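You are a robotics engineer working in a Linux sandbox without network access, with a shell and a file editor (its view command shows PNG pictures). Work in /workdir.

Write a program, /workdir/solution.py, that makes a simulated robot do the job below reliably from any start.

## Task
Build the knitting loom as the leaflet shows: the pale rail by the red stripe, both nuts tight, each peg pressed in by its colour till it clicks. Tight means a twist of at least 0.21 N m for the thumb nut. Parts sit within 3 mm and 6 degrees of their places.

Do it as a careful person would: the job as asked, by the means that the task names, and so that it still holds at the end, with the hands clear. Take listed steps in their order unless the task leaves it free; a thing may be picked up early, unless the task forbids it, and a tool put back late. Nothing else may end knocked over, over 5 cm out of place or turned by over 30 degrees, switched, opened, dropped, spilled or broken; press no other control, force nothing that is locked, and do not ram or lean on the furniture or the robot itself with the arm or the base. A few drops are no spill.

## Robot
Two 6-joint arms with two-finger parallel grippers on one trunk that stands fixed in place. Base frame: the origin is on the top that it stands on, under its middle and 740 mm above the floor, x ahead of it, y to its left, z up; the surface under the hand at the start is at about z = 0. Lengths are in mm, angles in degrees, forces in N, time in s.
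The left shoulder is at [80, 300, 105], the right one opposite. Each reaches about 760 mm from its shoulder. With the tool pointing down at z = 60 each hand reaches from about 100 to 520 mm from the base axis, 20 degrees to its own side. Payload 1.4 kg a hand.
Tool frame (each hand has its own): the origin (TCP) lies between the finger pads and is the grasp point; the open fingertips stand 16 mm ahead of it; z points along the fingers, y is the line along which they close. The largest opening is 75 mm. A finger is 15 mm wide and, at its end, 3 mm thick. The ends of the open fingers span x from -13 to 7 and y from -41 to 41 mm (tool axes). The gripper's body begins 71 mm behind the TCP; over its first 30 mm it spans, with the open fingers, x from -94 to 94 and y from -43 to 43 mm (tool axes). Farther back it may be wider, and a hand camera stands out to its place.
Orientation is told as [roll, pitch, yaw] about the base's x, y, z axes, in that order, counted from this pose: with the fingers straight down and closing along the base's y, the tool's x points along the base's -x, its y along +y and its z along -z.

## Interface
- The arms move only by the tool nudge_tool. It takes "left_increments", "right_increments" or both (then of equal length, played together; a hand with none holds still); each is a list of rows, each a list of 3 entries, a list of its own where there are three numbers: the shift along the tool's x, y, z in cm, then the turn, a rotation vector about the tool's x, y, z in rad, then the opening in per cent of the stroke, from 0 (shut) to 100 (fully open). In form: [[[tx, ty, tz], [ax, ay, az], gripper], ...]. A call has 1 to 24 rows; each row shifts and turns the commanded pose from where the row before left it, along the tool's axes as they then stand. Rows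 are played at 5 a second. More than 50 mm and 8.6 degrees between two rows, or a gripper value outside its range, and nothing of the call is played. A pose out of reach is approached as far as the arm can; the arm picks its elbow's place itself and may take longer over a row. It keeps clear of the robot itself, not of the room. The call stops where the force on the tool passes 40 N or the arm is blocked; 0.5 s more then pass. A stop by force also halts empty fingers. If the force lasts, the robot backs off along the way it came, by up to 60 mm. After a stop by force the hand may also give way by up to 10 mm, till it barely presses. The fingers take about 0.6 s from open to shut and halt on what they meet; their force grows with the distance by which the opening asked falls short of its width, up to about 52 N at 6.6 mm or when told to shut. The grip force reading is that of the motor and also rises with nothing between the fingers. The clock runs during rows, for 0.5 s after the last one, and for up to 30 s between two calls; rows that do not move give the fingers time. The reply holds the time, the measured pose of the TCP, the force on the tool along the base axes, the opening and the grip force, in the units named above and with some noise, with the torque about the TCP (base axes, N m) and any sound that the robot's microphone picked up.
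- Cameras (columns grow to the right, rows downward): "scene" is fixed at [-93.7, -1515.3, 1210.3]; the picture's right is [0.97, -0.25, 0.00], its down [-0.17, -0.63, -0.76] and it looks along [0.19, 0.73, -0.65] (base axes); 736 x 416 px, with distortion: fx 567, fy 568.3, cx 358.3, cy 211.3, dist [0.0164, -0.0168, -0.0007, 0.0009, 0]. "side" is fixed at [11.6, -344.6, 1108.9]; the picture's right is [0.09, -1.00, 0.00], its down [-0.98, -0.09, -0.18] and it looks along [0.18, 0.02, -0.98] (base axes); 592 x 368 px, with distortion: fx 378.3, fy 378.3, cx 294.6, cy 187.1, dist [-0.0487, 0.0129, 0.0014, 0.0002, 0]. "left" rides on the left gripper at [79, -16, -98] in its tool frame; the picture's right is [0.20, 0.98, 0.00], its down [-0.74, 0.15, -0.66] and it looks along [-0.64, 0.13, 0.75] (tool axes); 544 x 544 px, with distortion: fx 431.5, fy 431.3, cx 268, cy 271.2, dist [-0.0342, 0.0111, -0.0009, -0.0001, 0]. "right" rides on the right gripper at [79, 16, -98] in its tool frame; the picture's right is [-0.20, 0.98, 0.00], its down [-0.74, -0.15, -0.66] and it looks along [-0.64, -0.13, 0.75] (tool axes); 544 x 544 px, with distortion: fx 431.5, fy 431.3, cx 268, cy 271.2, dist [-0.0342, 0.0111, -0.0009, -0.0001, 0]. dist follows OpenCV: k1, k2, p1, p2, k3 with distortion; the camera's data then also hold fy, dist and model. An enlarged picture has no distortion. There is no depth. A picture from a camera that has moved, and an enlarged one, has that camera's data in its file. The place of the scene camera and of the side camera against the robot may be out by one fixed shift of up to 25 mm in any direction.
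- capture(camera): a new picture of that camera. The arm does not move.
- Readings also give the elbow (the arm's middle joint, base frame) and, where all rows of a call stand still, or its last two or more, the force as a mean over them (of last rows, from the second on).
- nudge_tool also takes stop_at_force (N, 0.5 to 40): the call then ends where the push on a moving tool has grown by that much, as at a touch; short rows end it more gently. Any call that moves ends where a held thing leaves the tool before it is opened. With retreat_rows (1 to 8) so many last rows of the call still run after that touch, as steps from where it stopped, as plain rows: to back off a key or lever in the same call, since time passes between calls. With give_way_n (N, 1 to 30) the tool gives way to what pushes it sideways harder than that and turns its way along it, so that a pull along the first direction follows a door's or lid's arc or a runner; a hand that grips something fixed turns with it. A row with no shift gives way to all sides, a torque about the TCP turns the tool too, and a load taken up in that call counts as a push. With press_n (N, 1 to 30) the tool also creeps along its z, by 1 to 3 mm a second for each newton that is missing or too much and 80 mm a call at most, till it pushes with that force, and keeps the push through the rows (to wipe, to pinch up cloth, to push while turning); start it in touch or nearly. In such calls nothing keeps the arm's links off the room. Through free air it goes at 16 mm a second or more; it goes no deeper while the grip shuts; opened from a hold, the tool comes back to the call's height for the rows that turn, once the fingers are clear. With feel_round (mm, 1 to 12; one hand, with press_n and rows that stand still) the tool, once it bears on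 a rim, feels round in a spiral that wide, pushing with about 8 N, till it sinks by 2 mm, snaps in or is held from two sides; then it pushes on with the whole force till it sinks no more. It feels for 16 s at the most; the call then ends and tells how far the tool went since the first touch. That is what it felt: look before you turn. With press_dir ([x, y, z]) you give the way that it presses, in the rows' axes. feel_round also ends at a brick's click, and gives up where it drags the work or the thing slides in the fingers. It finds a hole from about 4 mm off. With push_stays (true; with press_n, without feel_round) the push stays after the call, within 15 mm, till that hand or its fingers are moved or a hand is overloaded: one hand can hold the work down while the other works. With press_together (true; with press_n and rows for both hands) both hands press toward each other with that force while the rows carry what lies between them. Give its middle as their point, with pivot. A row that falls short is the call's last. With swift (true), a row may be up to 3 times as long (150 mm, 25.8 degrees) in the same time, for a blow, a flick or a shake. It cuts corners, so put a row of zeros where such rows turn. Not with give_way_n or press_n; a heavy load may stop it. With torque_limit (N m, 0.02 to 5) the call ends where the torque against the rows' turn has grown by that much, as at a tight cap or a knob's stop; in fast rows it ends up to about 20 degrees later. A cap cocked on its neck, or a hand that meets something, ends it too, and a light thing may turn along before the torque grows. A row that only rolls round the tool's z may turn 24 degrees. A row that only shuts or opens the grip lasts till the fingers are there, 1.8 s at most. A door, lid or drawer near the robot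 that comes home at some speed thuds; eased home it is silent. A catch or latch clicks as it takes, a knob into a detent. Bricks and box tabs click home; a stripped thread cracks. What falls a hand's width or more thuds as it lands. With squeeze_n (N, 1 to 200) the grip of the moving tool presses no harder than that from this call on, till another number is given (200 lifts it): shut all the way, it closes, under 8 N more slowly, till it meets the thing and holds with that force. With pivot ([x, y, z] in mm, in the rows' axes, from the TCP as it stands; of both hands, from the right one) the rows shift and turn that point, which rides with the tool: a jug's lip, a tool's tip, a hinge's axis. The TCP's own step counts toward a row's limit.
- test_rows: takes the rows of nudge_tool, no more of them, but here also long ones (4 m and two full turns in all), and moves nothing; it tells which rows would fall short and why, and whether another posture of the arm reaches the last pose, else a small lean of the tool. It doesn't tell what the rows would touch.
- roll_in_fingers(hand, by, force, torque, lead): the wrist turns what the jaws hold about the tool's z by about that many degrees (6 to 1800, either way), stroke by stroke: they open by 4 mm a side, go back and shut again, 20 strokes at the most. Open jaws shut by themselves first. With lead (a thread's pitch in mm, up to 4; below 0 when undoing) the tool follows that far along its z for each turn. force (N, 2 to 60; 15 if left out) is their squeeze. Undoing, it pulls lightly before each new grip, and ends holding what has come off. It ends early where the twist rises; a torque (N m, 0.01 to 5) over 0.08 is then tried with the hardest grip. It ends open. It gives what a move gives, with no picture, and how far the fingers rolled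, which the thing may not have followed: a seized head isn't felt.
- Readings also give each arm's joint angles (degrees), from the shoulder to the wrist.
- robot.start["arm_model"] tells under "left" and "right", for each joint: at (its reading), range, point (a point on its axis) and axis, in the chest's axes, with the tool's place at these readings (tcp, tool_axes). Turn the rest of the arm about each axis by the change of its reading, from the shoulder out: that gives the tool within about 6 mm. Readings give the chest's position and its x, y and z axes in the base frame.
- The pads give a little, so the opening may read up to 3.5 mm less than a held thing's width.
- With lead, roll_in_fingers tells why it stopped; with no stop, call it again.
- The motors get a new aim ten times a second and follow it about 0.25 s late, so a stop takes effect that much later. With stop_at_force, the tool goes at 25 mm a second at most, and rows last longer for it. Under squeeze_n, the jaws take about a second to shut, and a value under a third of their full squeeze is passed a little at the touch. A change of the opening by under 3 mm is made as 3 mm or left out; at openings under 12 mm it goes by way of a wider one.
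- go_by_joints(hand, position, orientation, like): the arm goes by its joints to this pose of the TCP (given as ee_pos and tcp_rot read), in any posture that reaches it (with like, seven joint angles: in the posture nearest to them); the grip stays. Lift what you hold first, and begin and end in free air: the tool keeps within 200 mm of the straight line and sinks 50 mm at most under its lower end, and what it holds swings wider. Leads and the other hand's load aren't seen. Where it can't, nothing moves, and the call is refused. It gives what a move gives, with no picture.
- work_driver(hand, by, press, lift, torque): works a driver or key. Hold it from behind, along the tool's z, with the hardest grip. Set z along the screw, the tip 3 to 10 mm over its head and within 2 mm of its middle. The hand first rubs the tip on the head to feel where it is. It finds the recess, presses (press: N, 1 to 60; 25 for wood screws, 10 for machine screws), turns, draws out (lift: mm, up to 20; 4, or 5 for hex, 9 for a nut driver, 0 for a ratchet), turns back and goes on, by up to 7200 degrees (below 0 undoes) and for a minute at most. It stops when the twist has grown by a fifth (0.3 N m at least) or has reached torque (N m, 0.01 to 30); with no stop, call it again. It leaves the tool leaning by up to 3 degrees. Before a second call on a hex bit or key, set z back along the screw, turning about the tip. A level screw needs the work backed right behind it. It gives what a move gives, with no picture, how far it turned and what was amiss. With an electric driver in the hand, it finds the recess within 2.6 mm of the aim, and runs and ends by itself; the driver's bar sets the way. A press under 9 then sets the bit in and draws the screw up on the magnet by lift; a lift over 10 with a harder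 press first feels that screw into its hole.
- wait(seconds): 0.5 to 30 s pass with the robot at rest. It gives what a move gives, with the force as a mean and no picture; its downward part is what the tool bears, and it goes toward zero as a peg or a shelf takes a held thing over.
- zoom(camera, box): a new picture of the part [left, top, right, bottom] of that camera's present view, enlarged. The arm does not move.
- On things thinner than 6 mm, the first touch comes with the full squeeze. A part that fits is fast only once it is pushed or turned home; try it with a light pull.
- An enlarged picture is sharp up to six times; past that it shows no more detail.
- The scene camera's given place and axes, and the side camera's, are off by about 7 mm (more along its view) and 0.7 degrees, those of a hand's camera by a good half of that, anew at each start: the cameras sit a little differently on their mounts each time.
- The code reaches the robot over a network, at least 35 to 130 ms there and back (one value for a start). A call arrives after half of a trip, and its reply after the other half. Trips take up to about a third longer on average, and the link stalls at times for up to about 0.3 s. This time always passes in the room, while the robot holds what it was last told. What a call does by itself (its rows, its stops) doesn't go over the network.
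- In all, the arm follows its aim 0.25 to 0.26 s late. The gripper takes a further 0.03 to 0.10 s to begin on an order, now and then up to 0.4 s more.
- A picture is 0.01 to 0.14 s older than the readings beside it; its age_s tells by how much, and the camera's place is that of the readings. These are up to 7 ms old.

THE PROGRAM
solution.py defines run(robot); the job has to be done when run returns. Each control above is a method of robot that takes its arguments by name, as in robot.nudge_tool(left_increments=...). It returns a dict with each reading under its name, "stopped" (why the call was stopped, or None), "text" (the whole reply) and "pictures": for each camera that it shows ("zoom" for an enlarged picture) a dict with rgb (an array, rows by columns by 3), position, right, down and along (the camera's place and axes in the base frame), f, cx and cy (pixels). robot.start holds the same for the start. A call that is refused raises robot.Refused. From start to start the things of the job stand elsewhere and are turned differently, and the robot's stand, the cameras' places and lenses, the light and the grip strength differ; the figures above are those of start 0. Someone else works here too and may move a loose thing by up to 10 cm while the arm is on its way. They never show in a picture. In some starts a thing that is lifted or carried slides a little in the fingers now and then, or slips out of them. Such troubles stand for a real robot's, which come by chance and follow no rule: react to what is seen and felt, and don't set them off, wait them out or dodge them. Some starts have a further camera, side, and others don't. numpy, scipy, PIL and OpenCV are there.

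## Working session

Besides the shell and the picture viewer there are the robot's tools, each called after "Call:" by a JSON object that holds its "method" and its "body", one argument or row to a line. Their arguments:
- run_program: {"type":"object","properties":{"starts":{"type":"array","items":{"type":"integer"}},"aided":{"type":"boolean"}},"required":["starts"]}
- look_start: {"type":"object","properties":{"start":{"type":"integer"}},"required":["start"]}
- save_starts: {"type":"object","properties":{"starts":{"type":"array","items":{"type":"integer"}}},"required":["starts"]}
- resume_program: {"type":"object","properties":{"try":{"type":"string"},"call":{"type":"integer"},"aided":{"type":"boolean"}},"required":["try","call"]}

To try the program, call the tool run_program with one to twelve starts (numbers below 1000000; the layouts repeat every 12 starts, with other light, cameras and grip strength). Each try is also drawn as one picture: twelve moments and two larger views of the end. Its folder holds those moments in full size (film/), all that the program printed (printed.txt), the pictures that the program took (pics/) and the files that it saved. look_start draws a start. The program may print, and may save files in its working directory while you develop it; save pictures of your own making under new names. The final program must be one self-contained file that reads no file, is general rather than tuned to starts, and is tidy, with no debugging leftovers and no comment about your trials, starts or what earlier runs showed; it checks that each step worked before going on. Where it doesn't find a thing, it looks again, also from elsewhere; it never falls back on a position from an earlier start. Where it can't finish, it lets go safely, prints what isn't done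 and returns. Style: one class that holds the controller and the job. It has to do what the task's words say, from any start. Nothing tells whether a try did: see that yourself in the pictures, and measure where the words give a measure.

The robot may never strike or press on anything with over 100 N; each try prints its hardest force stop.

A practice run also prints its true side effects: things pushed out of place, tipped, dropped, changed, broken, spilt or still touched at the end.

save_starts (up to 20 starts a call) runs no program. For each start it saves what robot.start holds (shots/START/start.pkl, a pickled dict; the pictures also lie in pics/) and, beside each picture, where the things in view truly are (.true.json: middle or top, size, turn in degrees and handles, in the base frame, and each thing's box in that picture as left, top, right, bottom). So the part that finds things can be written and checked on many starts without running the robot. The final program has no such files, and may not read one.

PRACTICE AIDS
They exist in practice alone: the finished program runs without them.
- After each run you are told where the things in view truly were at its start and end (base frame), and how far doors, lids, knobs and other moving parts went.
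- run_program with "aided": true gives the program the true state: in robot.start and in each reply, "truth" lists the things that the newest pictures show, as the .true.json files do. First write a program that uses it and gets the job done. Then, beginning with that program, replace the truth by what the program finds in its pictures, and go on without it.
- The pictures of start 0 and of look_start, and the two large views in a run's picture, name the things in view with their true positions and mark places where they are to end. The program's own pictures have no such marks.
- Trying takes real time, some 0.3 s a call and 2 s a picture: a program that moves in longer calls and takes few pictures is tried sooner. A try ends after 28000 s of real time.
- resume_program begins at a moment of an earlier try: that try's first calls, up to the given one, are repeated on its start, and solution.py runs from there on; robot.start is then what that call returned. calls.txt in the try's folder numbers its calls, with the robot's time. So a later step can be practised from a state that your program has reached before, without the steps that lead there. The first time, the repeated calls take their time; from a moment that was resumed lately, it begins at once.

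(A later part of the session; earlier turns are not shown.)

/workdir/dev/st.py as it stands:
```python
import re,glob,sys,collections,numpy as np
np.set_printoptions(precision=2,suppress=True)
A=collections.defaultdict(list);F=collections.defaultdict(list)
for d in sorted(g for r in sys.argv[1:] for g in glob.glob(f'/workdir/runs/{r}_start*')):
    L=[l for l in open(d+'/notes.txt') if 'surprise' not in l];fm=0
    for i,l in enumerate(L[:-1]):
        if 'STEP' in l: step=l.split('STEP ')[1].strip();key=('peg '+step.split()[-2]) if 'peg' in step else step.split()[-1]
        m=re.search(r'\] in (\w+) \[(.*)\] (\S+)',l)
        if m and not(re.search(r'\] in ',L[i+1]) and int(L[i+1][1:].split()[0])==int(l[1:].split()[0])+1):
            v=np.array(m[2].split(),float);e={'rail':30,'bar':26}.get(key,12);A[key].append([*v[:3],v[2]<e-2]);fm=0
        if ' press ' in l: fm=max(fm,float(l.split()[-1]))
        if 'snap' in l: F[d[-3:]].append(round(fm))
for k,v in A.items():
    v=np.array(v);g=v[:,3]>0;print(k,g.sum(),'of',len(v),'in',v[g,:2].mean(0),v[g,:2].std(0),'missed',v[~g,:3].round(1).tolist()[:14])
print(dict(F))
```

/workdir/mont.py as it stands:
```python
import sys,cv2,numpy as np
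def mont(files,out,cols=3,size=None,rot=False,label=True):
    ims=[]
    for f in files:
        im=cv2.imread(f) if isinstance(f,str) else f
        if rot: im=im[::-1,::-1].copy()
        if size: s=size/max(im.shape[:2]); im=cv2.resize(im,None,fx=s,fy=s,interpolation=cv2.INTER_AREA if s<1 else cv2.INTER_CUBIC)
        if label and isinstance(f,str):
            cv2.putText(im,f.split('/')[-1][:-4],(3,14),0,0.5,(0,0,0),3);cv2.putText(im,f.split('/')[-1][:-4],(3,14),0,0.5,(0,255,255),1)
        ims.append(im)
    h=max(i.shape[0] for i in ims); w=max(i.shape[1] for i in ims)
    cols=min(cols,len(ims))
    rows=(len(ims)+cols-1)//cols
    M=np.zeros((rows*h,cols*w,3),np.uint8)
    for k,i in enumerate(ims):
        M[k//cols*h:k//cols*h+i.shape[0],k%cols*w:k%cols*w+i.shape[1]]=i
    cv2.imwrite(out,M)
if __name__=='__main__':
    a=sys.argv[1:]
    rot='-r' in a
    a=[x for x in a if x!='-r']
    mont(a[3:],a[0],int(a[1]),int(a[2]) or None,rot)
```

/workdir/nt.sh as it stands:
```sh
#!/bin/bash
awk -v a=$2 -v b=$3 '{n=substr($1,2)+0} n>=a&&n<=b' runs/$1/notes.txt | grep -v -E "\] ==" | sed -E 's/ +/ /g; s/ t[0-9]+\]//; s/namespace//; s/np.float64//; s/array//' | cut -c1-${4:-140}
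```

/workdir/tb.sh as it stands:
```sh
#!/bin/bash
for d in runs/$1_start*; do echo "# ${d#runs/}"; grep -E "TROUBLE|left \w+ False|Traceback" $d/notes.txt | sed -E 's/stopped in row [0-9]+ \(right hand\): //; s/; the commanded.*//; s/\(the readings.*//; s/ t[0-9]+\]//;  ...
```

Call:
{"method": "run_program", "body": {
  "starts": [132,133,134,135,136,137,138,139,140,141,142,143],
  "aided": true
}}

```text
start 132: the program ran to its end; ended at 1137 s after 985 calls; force stops 0; side effects: none; picture: runs/025_start132/film.png
truly, at the start (base frame, mm): knitting loom stand middle [275.0, -252.0, 41.0], turned -93.0 degrees; pale rail middle [386.0, -237.0, 11.0], turned -91.0 degrees; dark rail middle [469.0, -269.0, 11.0], turned -85.0 degrees; clamp bar middle [167.0, -125.0, 7.0], turned -14.0 degrees; clamp bar middle [462.0, -21.0, 7.0], turned -128.0 degrees; orange loom peg middle [243.0, -466.0, 34.0], turned 90.0 degrees; teal loom peg middle [358.0, -522.0, 7.0], turned 126.0 degrees; orange loom peg middle [243.0, -508.0, 34.0], turned 90.0 degrees; teal loom peg middle [383.0, -604.0, 7.0], turned 90.0 degrees; orange loom peg middle [177.0, -615.0, 7.0], turned -78.0 degrees; teal loom peg middle [89.0, -442.0, 7.0], turned -14.0 degrees; orange loom peg middle [386.0, -459.0, 7.0], turned -137.0 degrees; teal loom peg middle [288.0, -634.0, 34.0], turned 90.0 degrees; orange loom peg middle [288.0, -550.0, 34.0], turned 90.0 degrees; teal loom peg middle [243.0, -592.0, 34.0], turned 90.0 degrees; thumb nut middle [62.0, 85.0, 8.0], turned 148.0 degrees
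truly, at the end (base frame, mm): knitting loom stand middle [275.0, -252.0, 41.0], turned -93.0 degrees; pale rail middle [246.0, -251.0, 45.0], turned -93.0 degrees; dark rail middle [302.0, -254.0, 45.0], turned 87.0 degrees; clamp bar middle [281.0, -123.0, 63.0], turned -93.0 degrees; clamp bar middle [267.0, -382.0, 63.0], turned -93.0 degrees; orange loom peg middle [300.0, -294.0, 72.0], turned 148.0 degrees; teal loom peg middle [298.0, -334.0, 72.0], turned 157.0 degrees; orange loom peg middle [304.0, -214.0, 73.0], turned -173.0 degrees; teal loom peg middle [248.0, -211.0, 72.0], turned 178.0 degrees; orange loom peg middle [250.0, -171.0, 73.0], turned -128.0 degrees; teal loom peg middle [244.0, -291.0, 72.0], turned 174.0 degrees; orange loom peg middle [246.0, -251.0, 73.0], turned -163.0 degrees; teal loom peg middle [306.0, -174.0, 72.0], turned -152.0 degrees; orange loom peg middle [242.0, -331.0, 72.0], turned 168.0 degrees; teal loom peg middle [302.0, -254.0, 72.0], turned -174.0 degrees; thumb nut middle [268.0, -382.0, 77.0], turned 110.0 degrees
The loom is built.

start 133: the program ran to its end; ended at 1265 s after 1079 calls; force stops 0; side effects: none; picture: runs/025_start133/film.png
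truly, at the start (base frame, mm): knitting loom stand middle [243.0, -218.0, 41.0], turned -102.0 degrees; pale rail middle [412.0, -198.0, 11.0], turned -89.0 degrees; dark rail middle [466.0, -298.0, 11.0], turned 88.0 degrees; clamp bar middle [85.0, -39.0, 7.0], turned -2.0 degrees; clamp bar middle [261.0, 16.0, 7.0], turned 84.0 degrees; orange loom peg middle [324.0, -420.0, 7.0], turned -180.0 degrees; teal loom peg middle [386.0, -513.0, 7.0], turned 4.0 degrees; orange loom peg middle [243.0, -508.0, 34.0], turned 90.0 degrees; teal loom peg middle [433.0, -566.0, 7.0], turned -81.0 degrees; orange loom peg middle [112.0, -631.0, 7.0], turned -77.0 degrees; teal loom peg middle [243.0, -550.0, 34.0], turned 90.0 degrees; orange loom peg middle [327.0, -476.0, 7.0], turned 84.0 degrees; teal loom peg middle [366.0, -576.0, 7.0], turned -65.0 degrees; orange loom peg middle [288.0, -550.0, 34.0], turned 90.0 degrees; teal loom peg middle [243.0, -592.0, 34.0], turned 90.0 degrees; thumb nut middle [249.0, 236.0, 8.0], turned 77.0 degrees
truly, at the end (base frame, mm): knitting loom stand middle [242.0, -218.0, 41.0], turned -102.0 degrees; pale rail middle [215.0, -213.0, 45.0], turned -102.0 degrees; dark rail middle [269.0, -224.0, 45.0], turned 78.0 degrees; clamp bar middle [215.0, -345.0, 63.0], turned -102.0 degrees; clamp bar middle [269.0, -91.0, 63.0], turned 78.0 degrees; orange loom peg middle [198.0, -291.0, 73.0], turned -121.0 degrees; teal loom peg middle [252.0, -302.0, 73.0], turned 178.0 degrees; orange loom peg middle [277.0, -185.0, 72.0], turned 178.0 degrees; teal loom peg middle [223.0, -174.0, 72.0], turned -145.0 degrees; orange loom peg middle [215.0, -213.0, 73.0], turned -145.0 degrees; teal loom peg middle [286.0, -146.0, 72.0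], turned -163.0 degrees; orange loom peg middle [231.0, -134.0, 73.0], turned -108.0 degrees; teal loom peg middle [206.0, -252.0, 72.0], turned -128.0 degrees; orange loom peg middle [261.0, -263.0, 72.0], turned 158.0 degrees; teal loom peg middle [269.0, -224.0, 73.0], turned -162.0 degrees; thumb nut middle [215.0, -345.0, 77.0], turned 42.0 degrees
The loom is built.

start 134: the program ran to its end; ended at 1201 s after 954 calls; force stops 0; side effects: none; picture: runs/025_start134/film.png
truly, at the start (base frame, mm): knitting loom stand middle [280.0, -250.0, 41.0], turned -90.0 degrees; pale rail middle [380.0, -236.0, 11.0], turned -94.0 degrees; dark rail middle [441.0, -377.0, 11.0], turned -89.0 degrees; clamp bar middle [349.0, 47.0, 7.0], turned -11.0 degrees; clamp bar middle [141.0, -136.0, 7.0], turned -122.0 degrees; orange loom peg middle [146.0, -444.0, 7.0], turned 9.0 degrees; teal loom peg middle [288.0, -508.0, 34.0], turned 90.0 degrees; orange loom peg middle [243.0, -508.0, 34.0], turned 90.0 degrees; teal loom peg middle [288.0, -592.0, 34.0], turned 90.0 degrees; orange loom peg middle [131.0, -643.0, 7.0], turned -46.0 degrees; teal loom peg middle [95.0, -503.0, 7.0], turned -103.0 degrees; orange loom peg middle [338.0, -479.0, 7.0], turned -139.0 degrees; teal loom peg middle [288.0, -634.0, 34.0], turned 90.0 degrees; orange loom peg middle [288.0, -550.0, 34.0], turned 90.0 degrees; teal loom peg middle [186.0, -547.0, 7.0], turned 85.0 degrees; thumb nut middle [285.0, 22.0, 8.0], turned -54.0 degrees
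truly, at the end (base frame, mm): knitting loom stand middle [280.0, -250.0, 41.0], turned -90.0 degrees; pale rail middle [252.0, -250.0, 45.0], turned -90.0 degrees; dark rail middle [308.0, -250.0, 45.0], turned 90.0 degrees; clamp bar middle [279.0, -381.0, 63.0], turned -90.0 degrees; clamp bar middle [279.0, -121.0, 63.0], turned 90.0 degrees; orange loom peg middle [252.0, -330.0, 72.0], turned 166.0 degrees; teal loom peg middle [307.0, -170.0, 73.0], turned -171.0 degrees; orange loom peg middle [308.0, -290.0, 73.0], turned 171.0 degrees; teal loom peg middle [308.0, -330.0, 72.0], turned 169.0 degrees; orange loom peg middle [252.0, -170.0, 72.0], turned -171.0 degrees; teal loom peg middle [252.0, -210.0, 72.0], turned -159.0 degrees; orange loom peg middle [252.0, -250.0, 72.0], turned -179.0 degrees; teal loom peg middle [308.0, -250.0, 72.0], turned -170.0 degrees; orange loom peg middle [307.0, -210.0, 73.0], turned -169.0 degrees; teal loom peg middle [252.0, -290.0, 72.0], turned -161.0 degrees; thumb nut middle [280.0, -380.0, 77.0], turned -105.0 degrees
The loom is built.

start 135: the program ran to its end; ended at 1310 s after 1043 calls; force stops 0; side effects: none; picture: runs/025_start135/film.png
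truly, at the start (base frame, mm): knitting loom stand middle [265.0, -253.0, 41.0], turned -89.0 degrees; pale rail middle [379.0, -322.0, 11.0], turned -92.0 degrees; dark rail middle [468.0, -142.0, 11.0], turned -95.0 degrees; clamp bar middle [401.0, -12.0, 7.0], turned 176.0 degrees; clamp bar middle [140.0, -76.0, 7.0], turned 57.0 degrees; orange loom peg middle [165.0, -389.0, 7.0], turned 78.0 degrees; teal loom peg middle [288.0, -508.0, 34.0], turned 90.0 degrees; orange loom peg middle [70.0, -432.0, 7.0], turned -34.0 degrees; teal loom peg middle [385.0, -538.0, 7.0], turned 30.0 degrees; orange loom peg middle [133.0, -735.0, 7.0], turned -95.0 degrees; teal loom peg middle [152.0, -530.0, 7.0], turned 131.0 degrees; orange loom peg middle [288.0, -466.0, 34.0], turned 90.0 degrees; teal loom peg middle [431.0, -602.0, 7.0], turned 127.0 degrees; orange loom peg middle [288.0, -550.0, 34.0], turned 90.0 degrees; teal loom peg middle [243.0, -592.0, 34.0], turned 90.0 degrees; thumb nut middle [244.0, 74.0, 8.0], turned 126.0 degrees
truly, at the end (base frame, mm): knitting loom stand middle [266.0, -253.0, 41.0], turned -89.0 degrees; pale rail middle [237.0, -253.0, 45.0], turned 91.0 degrees; dark rail middle [293.0, -253.0, 45.0], turned -89.0 degrees; clamp bar middle [267.0, -382.0, 63.0], turned 91.0 degrees; clamp bar middle [263.0, -122.0, 63.0], turned -89.0 degrees; orange loom peg middle [236.0, -173.0, 72.0], turned -143.0 degrees; teal loom peg middle [292.0, -173.0, 72.0], turned 172.0 degrees; orange loom peg middle [239.0, -333.0, 72.0], turned 147.0 degrees; teal loom peg middle [237.0, -213.0, 73.0], turned -138.0 degrees; orange loom peg middle [237.0, -253.0, 73.0], turned -159.0 degrees; teal loom peg middle [294.0, -333.0, 73.0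], turned 175.0 degrees; orange loom peg middle [293.0, -213.0, 72.0], turned 173.0 degrees; teal loom peg middle [238.0, -293.0, 73.0], turned 165.0 degrees; orange loom peg middle [294.0, -293.0, 72.0], turned 152.0 degrees; teal loom peg middle [293.0, -253.0, 72.0], turned -169.0 degrees; thumb nut middle [267.0, -383.0, 77.0], turned 88.0 degrees
The loom is built.

start 136: the program ran to its end; ended at 1258 s after 1198 calls; force stops 0; side effects: none; picture: runs/025_start136/film.png
truly, at the start (base frame, mm): knitting loom stand middle [280.0, -235.0, 41.0], turned -91.0 degrees; pale rail middle [390.0, -250.0, 11.0], turned -90.0 degrees; dark rail middle [446.0, -237.0, 11.0], turned -93.0 degrees; clamp bar middle [283.0, 21.0, 7.0], turned -72.0 degrees; clamp bar middle [111.0, -102.0, 7.0], turned 21.0 degrees; orange loom peg middle [131.0, -389.0, 7.0], turned 178.0 degrees; teal loom peg middle [420.0, -463.0, 7.0], turned -57.0 degrees; orange loom peg middle [149.0, -479.0, 7.0], turned 164.0 degrees; teal loom peg middle [282.0, -577.0, 34.0], turned 89.0 degrees; orange loom peg middle [130.0, -711.0, 7.0], turned 164.0 degrees; teal loom peg middle [238.0, -534.0, 34.0], turned 89.0 degrees; orange loom peg middle [337.0, -437.0, 7.0], turned -89.0 degrees; teal loom peg middle [339.0, -696.0, 7.0], turned -159.0 degrees; orange loom peg middle [283.0, -535.0, 34.0], turned 89.0 degrees; teal loom peg middle [155.0, -609.0, 7.0], turned 83.0 degrees; thumb nut middle [149.0, 85.0, 8.0], turned -37.0 degrees
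truly, at the end (base frame, mm): knitting loom stand middle [280.0, -235.0, 41.0], turned -91.0 degrees; pale rail middle [252.0, -234.0, 45.0], turned -91.0 degrees; dark rail middle [308.0, -235.0, 45.0], turned -91.0 degrees; clamp bar middle [282.0, -105.0, 63.0], turned -91.0 degrees; clamp bar middle [277.0, -364.0, 63.0], turned -91.0 degrees; orange loom peg middle [131.0, -389.0, 7.0], turned 178.0 degrees; teal loom peg middle [251.0, -274.0, 72.0], turned -145.0 degrees; orange loom peg middle [250.0, -314.0, 73.0], turned -162.0 degrees; teal loom peg middle [308.0, -235.0, 72.0], turned 169.0 degrees; orange loom peg middle [252.0, -234.0, 72.0], turned -159.0 degrees; teal loom peg middle [306.0, -315.0, 72.0], turned 147.0 degrees; orange loom peg middle [309.0, -195.0, 73.0], turned -34.0 degrees; teal loom peg middle [253.0, -194.0, 72.0], turned -178.0 degrees; orange loom peg middle [307.0, -275.0, 73.0], turned 150.0 degrees; teal loom peg middle [309.0, -155.0, 72.0], turned -158.0 degrees; thumb nut middle [283.0, -105.0, 77.0], turned -1.0 degrees
Not done: peg 5 of the pale rail. The last trouble: the fingers can't get at a part.

start 137: the program ran to its end; ended at 1222 s after 1045 calls; force stops 0; side effects: none; picture: runs/025_start137/film.png
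truly, at the start (base frame, mm): knitting loom stand middle [271.0, -258.0, 41.0], turned -90.0 degrees; pale rail middle [381.0, -245.0, 11.0], turned -93.0 degrees; dark rail middle [453.0, -258.0, 11.0], turned 99.0 degrees; clamp bar middle [476.0, -2.0, 7.0], turned -67.0 degrees; clamp bar middle [216.0, -27.0, 7.0], turned -102.0 degrees; orange loom peg middle [243.0, -466.0, 34.0], turned 90.0 degrees; teal loom peg middle [345.0, -521.0, 7.0], turned 53.0 degrees; orange loom peg middle [80.0, -502.0, 7.0], turned -90.0 degrees; teal loom peg middle [288.0, -592.0, 34.0], turned 90.0 degrees; orange loom peg middle [169.0, -702.0, 7.0], turned 161.0 degrees; teal loom peg middle [143.0, -524.0, 7.0], turned 69.0 degrees; orange loom peg middle [402.0, -437.0, 7.0], turned 171.0 degrees; teal loom peg middle [301.0, -696.0, 7.0], turned 173.0 degrees; orange loom peg middle [288.0, -550.0, 34.0], turned 90.0 degrees; teal loom peg middle [163.0, -577.0, 7.0], turned 142.0 degrees; thumb nut middle [306.0, 103.0, 8.0], turned 128.0 degrees
truly, at the end (base frame, mm): knitting loom stand middle [271.0, -258.0, 41.0], turned -90.0 degrees; pale rail middle [243.0, -257.0, 45.0], turned -90.0 degrees; dark rail middle [299.0, -257.0, 45.0], turned -90.0 degrees; clamp bar middle [476.0, -2.0, 7.0], turned -67.0 degrees; clamp bar middle [299.0, -388.0, 63.0], turned -90.0 degrees; orange loom peg middle [299.0, -297.0, 72.0], turned 150.0 degrees; teal loom peg middle [243.0, -297.0, 73.0], turned -163.0 degrees; orange loom peg middle [243.0, -257.0, 73.0], turned -88.0 degrees; teal loom peg middle [299.0, -337.0, 72.0], turned 152.0 degrees; orange loom peg middle [243.0, -177.0, 73.0], turned -139.0 degrees; teal loom peg middle [298.0, -177.0, 73.0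], turned -140.0 degrees; orange loom peg middle [243.0, -337.0, 73.0], turned 165.0 degrees; teal loom peg middle [243.0, -217.0, 73.0], turned -175.0 degrees; orange loom peg middle [298.0, -217.0, 73.0], turned -169.0 degrees; teal loom peg middle [299.0, -257.0, 72.0], turned -164.0 degrees; thumb nut middle [271.0, -388.0, 77.0], turned 178.0 degrees
The loom is built.

start 138: the program ran to its end; ended at 2390 s after 1559 calls; force stops 0; side effects: none; picture: runs/025_start138/film.png
truly, at the start (base frame, mm): knitting loom stand middle [268.0, -250.0, 41.0], turned -94.0 degrees; pale rail middle [384.0, -166.0, 11.0], turned -86.0 degrees; dark rail middle [461.0, -297.0, 11.0], turned -88.0 degrees; clamp bar middle [279.0, -21.0, 7.0], turned -169.0 degrees; clamp bar middle [131.0, -123.0, 7.0], turned 13.0 degrees; orange loom peg middle [102.0, -454.0, 7.0], turned -142.0 degrees; teal loom peg middle [386.0, -486.0, 7.0], turned 88.0 degrees; orange loom peg middle [196.0, -484.0, 7.0], turned -167.0 degrees; teal loom peg middle [288.0, -592.0, 34.0], turned 90.0 degrees; orange loom peg middle [181.0, -683.0, 7.0], turned -121.0 degrees; teal loom peg middle [160.0, -520.0, 7.0], turned 95.0 degrees; orange loom peg middle [387.0, -375.0, 7.0], turned 108.0 degrees; teal loom peg middle [355.0, -743.0, 7.0], turned -73.0 degrees; orange loom peg middle [380.0, -589.0, 7.0], turned -63.0 degrees; teal loom peg middle [83.0, -592.0, 7.0], turned -65.0 degrees; thumb nut middle [130.0, 27.0, 8.0], turned 127.0 degrees
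truly, at the end (base frame, mm): knitting loom stand middle [268.0, -250.0, 41.0], turned -94.0 degrees; pale rail middle [240.0, -249.0, 45.0], turned -93.0 degrees; dark rail middle [296.0, -252.0, 45.0], turned 86.0 degrees; clamp bar middle [259.0, -379.0, 63.0], turned 86.0 degrees; clamp bar middle [275.0, -121.0, 63.0], turned -94.0 degrees; orange loom peg middle [298.0, -212.0, 73.0], turned -166.0 degrees; teal loom peg middle [301.0, -172.0, 72.0], turned -168.0 degrees; orange loom peg middle [240.0, -249.0, 73.0], turned 172.0 degrees; teal loom peg middle [291.0, -332.0, 72.0], turned 167.0 degrees; orange loom peg middle [235.0, -328.0, 73.0], turned 150.0 degrees; teal loom peg middle [296.0, -252.0, 73.0], turned 176.0 degrees; orange loom peg middle [293.0, -292.0, 72.0], turned -177.0 degrees; teal loom peg middle [355.0, -743.0, 7.0], turned -73.0 degrees; orange loom peg middle [380.0, -589.0, 7.0], turned -63.0 degrees; teal loom peg middle [237.0, -288.0, 72.0], turned -171.0 degrees; thumb nut middle [276.0, -120.0, 77.0], turned 158.0 degrees
Not done: peg 4 of the pale rail, peg 5 of the pale rail. The last trouble: a teal part was not where it had been.

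start 139: the program ran to its end; ended at 1419 s after 1259 calls; force stops 0; side effects: none; picture: runs/025_start139/film.png
truly, at the start (base frame, mm): knitting loom stand middle [261.0, -265.0, 41.0], turned -87.0 degrees; pale rail middle [379.0, -235.0, 11.0], turned -90.0 degrees; dark rail middle [435.0, -232.0, 11.0], turned -86.0 degrees; clamp bar middle [429.0, -15.0, 7.0], turned 158.0 degrees; clamp bar middle [185.0, -42.0, 7.0], turned -75.0 degrees; orange loom peg middle [243.0, -466.0, 34.0], turned 90.0 degrees; teal loom peg middle [347.0, -523.0, 7.0], turned -46.0 degrees; orange loom peg middle [68.0, -472.0, 7.0], turned -87.0 degrees; teal loom peg middle [431.0, -510.0, 7.0], turned 172.0 degrees; orange loom peg middle [203.0, -707.0, 7.0], turned -130.0 degrees; teal loom peg middle [243.0, -550.0, 34.0], turned 90.0 degrees; orange loom peg middle [387.0, -453.0, 7.0], turned 169.0 degrees; teal loom peg middle [283.0, -726.0, 7.0], turned 93.0 degrees; orange loom peg middle [371.0, -607.0, 7.0], turned -67.0 degrees; teal loom peg middle [192.0, -558.0, 7.0], turned 83.0 degrees; thumb nut middle [270.0, 52.0, 8.0], turned -119.0 degrees
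truly, at the end (base frame, mm): knitting loom stand middle [261.0, -265.0, 41.0], turned -87.0 degrees; pale rail middle [232.0, -267.0, 45.0], turned -87.0 degrees; dark rail middle [288.0, -265.0, 45.0], turned -87.0 degrees; clamp bar middle [266.0, -395.0, 63.0], turned 93.0 degrees; clamp bar middle [254.0, -136.0, 63.0], turned -87.0 degrees; orange loom peg middle [290.0, -305.0, 72.0], turned 154.0 degrees; teal loom peg middle [285.0, -185.0, 73.0], turned -117.0 degrees; orange loom peg middle [286.0, -225.0, 72.0], turned -162.0 degrees; teal loom peg middle [234.0, -307.0, 72.0], turned -176.0 degrees; orange loom peg middle [229.0, -187.0, 73.0], turned -154.0 degrees; teal loom peg middle [292.0, -345.0, 73.0], turned 153.0 degrees; orange loom peg middle [236.0, -347.0, 72.0], turned -159.0 degrees; teal loom peg middle [231.0, -227.0, 72.0], turned -139.0 degrees; orange loom peg middle [232.0, -267.0, 73.0], turned -173.0 degrees; teal loom peg middle [288.0, -265.0, 72.0], turned -170.0 degrees; thumb nut middle [255.0, -136.0, 77.0], turned -43.0 degrees
The loom is built.

start 140: the program ran to its end; ended at 1411 s after 1212 calls; force stops 0; side effects: none; picture: runs/025_start140/film.png
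truly, at the start (base frame, mm): knitting loom stand middle [280.0, -200.0, 41.0], turned -90.0 degrees; pale rail middle [411.0, -224.0, 11.0], turned -93.0 degrees; dark rail middle [479.0, -90.0, 11.0], turned 94.0 degrees; clamp bar middle [390.0, 52.0, 7.0], turned -69.0 degrees; clamp bar middle [266.0, 15.0, 7.0], turned -123.0 degrees; orange loom peg middle [156.0, -274.0, 7.0], turned -158.0 degrees; teal loom peg middle [473.0, -434.0, 7.0], turned -103.0 degrees; orange loom peg middle [243.0, -458.0, 34.0], turned 90.0 degrees; teal loom peg middle [405.0, -533.0, 7.0], turned 13.0 degrees; orange loom peg middle [164.0, -502.0, 7.0], turned -151.0 degrees; teal loom peg middle [243.0, -500.0, 34.0], turned 90.0 degrees; orange loom peg middle [430.0, -410.0, 7.0], turned 81.0 degrees; teal loom peg middle [176.0, -675.0, 7.0], turned -115.0 degrees; orange loom peg middle [288.0, -500.0, 34.0], turned 90.0 degrees; teal loom peg middle [243.0, -542.0, 34.0], turned 90.0 degrees; thumb nut middle [163.0, 126.0, 8.0], turned 163.0 degrees
truly, at the end (base frame, mm): knitting loom stand middle [280.0, -200.0, 41.0], turned -90.0 degrees; pale rail middle [252.0, -200.0, 45.0], turned -90.0 degrees; dark rail middle [307.0, -200.0, 45.0], turned -90.0 degrees; clamp bar middle [280.0, -331.0, 63.0], turned -90.0 degrees; clamp bar middle [279.0, -71.0, 63.0], turned 90.0 degrees; orange loom peg middle [252.0, -280.0, 73.0], turned 164.0 degrees; teal loom peg middle [307.0, -280.0, 72.0], turned -179.0 degrees; orange loom peg middle [307.0, -160.0, 73.0], turned -168.0 degrees; teal loom peg middle [253.0, -160.0, 72.0], turned -142.0 degrees; orange loom peg middle [253.0, -120.0, 72.0], turned -139.0 degrees; teal loom peg middle [307.0, -120.0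, 72.0], turned -150.0 degrees; orange loom peg middle [252.0, -200.0, 73.0], turned -142.0 degrees; teal loom peg middle [252.0, -240.0, 72.0], turned 163.0 degrees; orange loom peg middle [307.0, -240.0, 72.0], turned 171.0 degrees; teal loom peg middle [307.0, -200.0, 72.0], turned -169.0 degrees; thumb nut middle [280.0, -70.0, 77.0], turned -107.0 degrees
The loom is built.

start 141: the program ran to its end; ended at 1208 s after 984 calls; force stops 0; side effects: none; picture: runs/025_start141/film.png
truly, at the start (base frame, mm): knitting loom stand middle [267.0, -253.0, 41.0], turned -85.0 degrees; pale rail middle [381.0, -242.0, 11.0], turned -92.0 degrees; dark rail middle [444.0, -226.0, 11.0], turned -90.0 degrees; clamp bar middle [378.0, 6.0, 7.0], turned -42.0 degrees; clamp bar middle [248.0, -14.0, 7.0], turned -121.0 degrees; orange loom peg middle [150.0, -338.0, 7.0], turned 103.0 degrees; teal loom peg middle [414.0, -454.0, 7.0], turned 100.0 degrees; orange loom peg middle [243.0, -508.0, 34.0], turned 90.0 degrees; teal loom peg middle [322.0, -604.0, 7.0], turned 154.0 degrees; orange loom peg middle [123.0, -699.0, 7.0], turned -76.0 degrees; teal loom peg middle [243.0, -550.0, 34.0], turned 90.0 degrees; orange loom peg middle [363.0, -489.0, 7.0], turned 116.0 degrees; teal loom peg middle [344.0, -725.0, 7.0], turned -108.0 degrees; orange loom peg middle [350.0, -563.0, 7.0], turned 156.0 degrees; teal loom peg middle [90.0, -500.0, 7.0], turned 160.0 degrees; thumb nut middle [121.0, 47.0, 8.0], turned 126.0 degrees
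truly, at the end (base frame, mm): knitting loom stand middle [267.0, -253.0, 41.0], turned -85.0 degrees; pale rail middle [238.0, -256.0, 45.0], turned -85.0 degrees; dark rail middle [294.0, -250.0, 45.0], turned -85.0 degrees; clamp bar middle [279.0, -381.0, 63.0], turned -84.0 degrees; clamp bar middle [254.0, -124.0, 63.0], turned -85.0 degrees; orange loom peg middle [231.0, -176.0, 73.0], turned -138.0 degrees; teal loom peg middle [294.0, -250.0, 73.0], turned 174.0 degrees; orange loom peg middle [298.0, -290.0, 73.0], turned 172.0 degrees; teal loom peg middle [235.0, -216.0, 72.0], turned -152.0 degrees; orange loom peg middle [291.0, -211.0, 72.0], turned -173.0 degrees; teal loom peg middle [302.0, -330.0, 73.0], turned 156.0 degrees; orange loom peg middle [246.0, -335.0, 73.0], turned 169.0 degrees; teal loom peg middle [242.0, -296.0, 72.0], turned -153.0 degrees; orange loom peg middle [238.0, -256.0, 73.0], turned -153.0 degrees; teal loom peg middle [287.0, -171.0, 72.0], turned -159.0 degrees; thumb nut middle [254.0, -123.0, 77.0], turned 161.0 degrees
The loom is built.

start 142: the program ran to its end; ended at 1381 s after 1144 calls; force stops 0; side effects: none; picture: runs/025_start142/film.png
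truly, at the start (base frame, mm): knitting loom stand middle [280.0, -150.0, 41.0], turned -90.0 degrees; pale rail middle [403.0, -155.0, 11.0], turned -88.0 degrees; dark rail middle [478.0, -195.0, 11.0], turned 84.0 degrees; clamp bar middle [119.0, -127.0, 7.0], turned 99.0 degrees; clamp bar middle [352.0, 89.0, 7.0], turned -68.0 degrees; orange loom peg middle [171.0, -350.0, 7.0], turned 85.0 degrees; teal loom peg middle [323.0, -396.0, 7.0], turned 93.0 degrees; orange loom peg middle [243.0, -408.0, 34.0], turned 90.0 degrees; teal loom peg middle [364.0, -526.0, 7.0], turned 53.0 degrees; orange loom peg middle [187.0, -521.0, 7.0], turned -148.0 degrees; teal loom peg middle [243.0, -450.0, 34.0], turned 90.0 degrees; orange loom peg middle [393.0, -345.0, 7.0], turned 67.0 degrees; teal loom peg middle [352.0, -604.0, 7.0], turned -114.0 degrees; orange loom peg middle [430.0, -437.0, 7.0], turned 153.0 degrees; teal loom peg middle [243.0, -492.0, 34.0], turned 90.0 degrees; thumb nut middle [163.0, 180.0, 8.0], turned 153.0 degrees
truly, at the end (base frame, mm): knitting loom stand middle [280.0, -150.0, 41.0], turned -90.0 degrees; pale rail middle [252.0, -151.0, 45.0], turned -90.0 degrees; dark rail middle [308.0, -150.0, 45.0], turned 90.0 degrees; clamp bar middle [279.0, -20.0, 63.0], turned 90.0 degrees; clamp bar middle [279.0, -281.0, 63.0], turned -90.0 degrees; orange loom peg middle [252.0, -71.0, 73.0], turned -134.0 degrees; teal loom peg middle [252.0, -191.0, 72.0], turned -141.0 degrees; orange loom peg middle [308.0, -190.0, 73.0], turned 172.0 degrees; teal loom peg middle [252.0, -111.0, 73.0], turned -121.0 degrees; orange loom peg middle [252.0, -231.0, 72.0], turned -161.0 degrees; teal loom peg middle [308.0, -150.0, 72.0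], turned 171.0 degrees; orange loom peg middle [252.0, -151.0, 73.0], turned -152.0 degrees; teal loom peg middle [308.0, -70.0, 73.0], turned -125.0 degrees; orange loom peg middle [308.0, -110.0, 73.0], turned -152.0 degrees; teal loom peg middle [308.0, -230.0, 73.0], turned -170.0 degrees; thumb nut middle [280.0, -20.0, 77.0], turned -158.0 degrees
The loom is built.

start 143: the program ran to its end; ended at 1407 s after 1316 calls; force stops 0; side effects: none; picture: runs/025_start143/film.png
truly, at the start (base frame, mm): knitting loom stand middle [280.0, -150.0, 41.0], turned -90.0 degrees; pale rail middle [408.0, -187.0, 11.0], turned -88.0 degrees; dark rail middle [473.0, -135.0, 11.0], turned 93.0 degrees; clamp bar middle [169.0, 82.0, 7.0], turned -165.0 degrees; clamp bar middle [346.0, 85.0, 7.0], turned 86.0 degrees; orange loom peg middle [132.0, -185.0, 7.0], turned 85.0 degrees; teal loom peg middle [411.0, -403.0, 7.0], turned 83.0 degrees; orange loom peg middle [158.0, -372.0, 7.0], turned -4.0 degrees; teal loom peg middle [288.0, -492.0, 34.0], turned 90.0 degrees; orange loom peg middle [262.0, -596.0, 7.0], turned -85.0 degrees; teal loom peg middle [87.0, -422.0, 7.0], turned 162.0 degrees; orange loom peg middle [344.0, -336.0, 7.0], turned 138.0 degrees; teal loom peg middle [422.0, -508.0, 7.0], turned -89.0 degrees; orange loom peg middle [288.0, -450.0, 34.0], turned 90.0 degrees; teal loom peg middle [96.0, -499.0, 7.0], turned -90.0 degrees; thumb nut middle [64.0, 140.0, 8.0], turned -83.0 degrees
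truly, at the end (base frame, mm): knitting loom stand middle [280.0, -150.0, 41.0], turned -90.0 degrees; pale rail middle [252.0, -151.0, 45.0], turned -90.0 degrees; dark rail middle [308.0, -150.0, 45.0], turned 90.0 degrees; clamp bar middle [279.0, -21.0, 63.0], turned 90.0 degrees; clamp bar middle [280.0, -280.0, 63.0], turned 90.0 degrees; orange loom peg middle [252.0, -70.0, 73.0], turned 169.0 degrees; teal loom peg middle [307.0, -70.0, 72.0], turned -128.0 degrees; orange loom peg middle [252.0, -231.0, 73.0], turned -177.0 degrees; teal loom peg middle [308.0, -230.0, 72.0], turned 170.0 degrees; orange loom peg middle [252.0, -151.0, 72.0], turned -159.0 degrees; teal loom peg middle [308.0, -150.0, 73.0], turned -155.0 degrees; orange loom peg middle [307.0, -110.0, 72.0], turned -149.0 degrees; teal loom peg middle [252.0, -191.0, 73.0], turned -143.0 degrees; orange loom peg middle [308.0, -190.0, 73.0], turned 172.0 degrees; teal loom peg middle [252.0, -111.0, 73.0], turned -123.0 degrees; thumb nut middle [280.0, -280.0, 77.0], turned -136.0 degrees
The loom is built.
```

```bash
cd /workdir; ./tb.sh 025 | cut -c1-700; python3 dev/st.py 025; ./nt.sh 025_start137 100 260 150 | grep -v -E "attempt|\] nut |^\[[0-9]+ nut " | head -60
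```

```text
# 025_start132
# 025_start133
# 025_start134
685 a teal part was not where it had been x1
# 025_start135
# 025_start136
972 the arm was blocked (arm near the robot's body) x1; 993 the fingers can't get at a part x11
# 025_start137
140 the held part doesn't show in the fingers x4; 224 a bar part was not where it had been x1; 250 the held part doesn't show in the fingers x1
# 025_start138
69 the held part doesn't show in the fingers x1; 70 the held thing left the tool x1; 1046 the peg 4 of the pale rail is nowhere to be seen x9; 1531 a teal part was not where it had been x3
# 025_start139
# 025_start140
159 the held thing left the tool x1; 170 a bar part has moved x2
# 025_start141
# 025_start142
795 a pose is out of reach x1
# 025_start143
256 the robot's body is in the arm's way x3; 948 a pose is out of reach x1
rail 24 of 24 in [-0.29  0.06] [0.51 0.3 ] missed []
bar 24 of 24 in [-0.09  0.09] [0.64 0.47] missed []
nut 24 of 31 in [-0.44 -0.26] [0.42 0.25] missed [[0.9, -0.0, 11.8], [0.4, -0.5, 11.3], [0.9, 0.2, 11.5], [0.4, 0.7, 10.8], [-0.7, -0.4, 11.1], [-0.2, -0.4, 10.8], [0.8, 0.4, 11.4]]
peg dark 60 of 62 in [-0.05 -0.16] [0.26 0.47] missed [[2.5, -0.1, 11.3], [-0.4, 0.1, 11.3]]
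peg pale 57 of 59 in [ 0.3  -0.08] [0.2  0.43] missed [[2.1, -0.4, 12.6], [-0.9, -0.4, 12.8]]
{'132': [13, 13, 16, 13, 17, 15, 12, 14, 16, 14], '133': [12, 16, 13, 14, 14, 14, 17, 15, 14, 15], '134': [15, 16, 15, 14, 12, 15, 14, 15, 14, 14], '135': [17, 14, 14, 13, 11, 13, 13, 13, 11, 13], '136': [16, 15, 14, 13, 13, 14, 14, 14, 13], '137': [16, 14, 14, 13, 14, 14, 14, 11, 12, 16], '138': [15, 13, 17, 13, 14, 13, 14, 12], '139': [16, 13, 13, 14, 12, 14, 13, 14, 13, 15], '140': [13, 13, 14, 13, 14, 16, 14, 13, 14, 16], '141': [16, 15, 14, 12, 15, 13, 14, 12, 14, 13], '142': [16, 16, 12, 11, 16, 16, 13, 13, 16, 16], '143': [13, 15, 13, 17, 14, 14, 14, 14, 12, 13]}
[108 in dark [-0.88 -0.18 27.09 0.07 0.02] 0.0
[109 in dark [-0.68 -0.09 24.8 0.07 0.01] -0.3
[110 down [ 0. 0.3 -0.01 0.06 0.02] 10.8
[114 left dark True True [ 0.02 -0.27 0.53 0.09 -0.12 0.09]
[114 STEP left clamp bar
[119 pick bar [234.34 -24.93 7. ] 0.35 (spot=(0, 0, 9.5), heading=0, width=26, lean=0, opening=40, direct=True, cost=0.0)
[130 at grip [ 0.77 0.16 0.28 0. 0.03 -0.1 ] [-0.5, 0.0, 1.6]
[133 held 25.2 [ 0.34 -0.19 8.97] [-0. 0. -1.]
[140 TROUBLE the held part doesn't show in the fingers
[149 TROUBLE the held part doesn't show in the fingers
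[158 TROUBLE the held part doesn't show in the fingers
[162 put down [ 366.24 -108.75 22.3 ]
[174 pick bar [ 364.48 -109.74 7.02] 0.23 (spot=(0, 0, 9.5), heading=0, width=26, lean=0, opening=40, direct=True, cost=0.0)
[184 at grip [-0.61 0.71 -0.48 -0.03 0.14 0.14] [0.6, -0.2, 1.8]
[188 surprise stand table 35.65 47 0.96 [ 0.91 0.52 -0.13 -0.02 -0.02 -0.12]
[188 held 25.2 [ 0.39 -0.05 8.17] [-0. -0. -1.]
[195 TROUBLE the held part doesn't show in the fingers
[204 surprise bar hand 20.76 365 0.69 [ 1.07 -1.4 -2.29 -2.62 0.21 -0.79]
[209 in bar [ 0.59 -0.37 22.31 -0.08 0.12] 0.1
[210 in bar [ 0.49 -0.6 20.02 -0.09 0.13] 0.3
[211 down [ 0.6 -0.4 0.14 0.08 -0.06] 14.2
[215 left bar True True [ 0.36 -0.68 1.44 0.65 0.08 -0.13]
[215 STEP right clamp bar
[218 pick bar [206.13 -19.17 7.03] 0.4 (spot=(0, 0, 9.5), heading=0, width=26, lean=0, opening=40, direct=True, cost=0.0)
[224 TROUBLE a bar part was not where it had been
[230 pick bar [ 206.08 -120.29 63. ] 0.15 (spot=(0, 0, 9.5), heading=0, width=26, lean=0, opening=40, direct=True, cost=0.0)
[239 at grip [-0.06 0.26 -0.19 0.11 0.08 0.01] [0.2, -1.0, 2.4]
[242 held 25.2 [ 0.28 -0.04 8.99] [-0. 0.01 -1. ]
[250 TROUBLE the held part doesn't show in the fingers
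```

View /workdir/runs/025_start137/film.png

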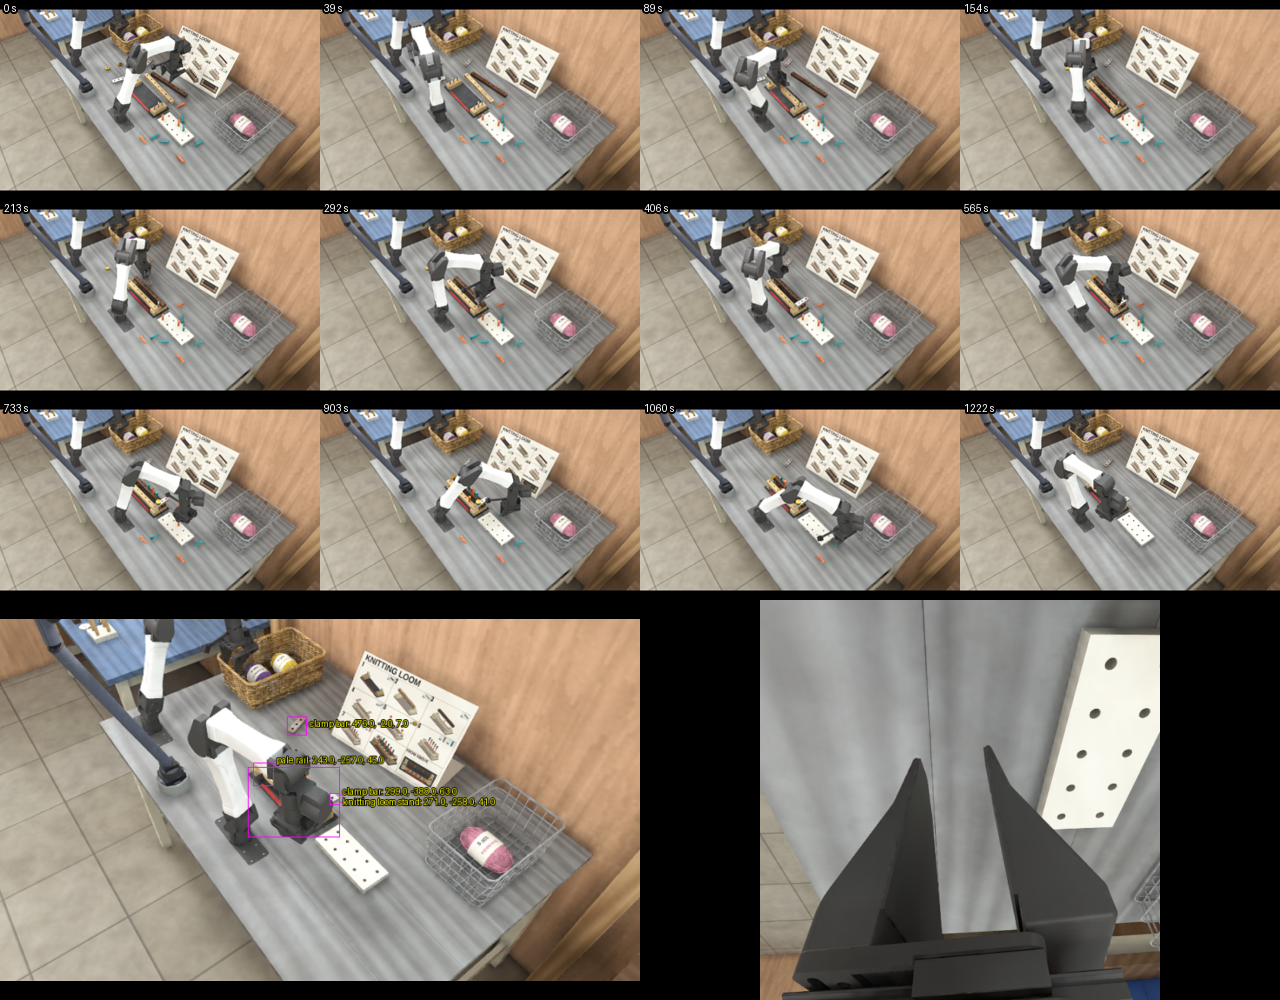

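```bash
cd /workdir && ls runs/025_start137/ov_* | sed -E 's/.*ov_([0-9]+)_.*/\1/' | uniq | awk '$1>112&&$1<262' | tr '\n' ' '; python3 mont.py v/a.png 3 460 runs/025_start137/ov_{0133,0136,0138,0188,0215,0223,0227,0229,0242}_*.jpg 2>&1 | tail -1
```

```text
0114 0121 0122 0127 0133 0135 0138 0139 0140 0144 0147 0148 0149 0153 0156 0157 0158 0169 0176 0177 0181 0187 0188 0190 0193 0194 0195 0199 0202 0203 0204 0215 0220 0221 0224 0232 0233 0236 0242 0244 0245 0248 0249 0250 0254 0257 0258 0259 0260 AttributeError: 'NoneType' object has no attribute 'shape'
```

```bash
cd /workdir && python3 mont.py v/a.png 3 460 runs/025_start137/ov_{0133,0135,0138,0169,0176,0204,0215,0220,0224}_*.jpg
```

```text
(no output)
```

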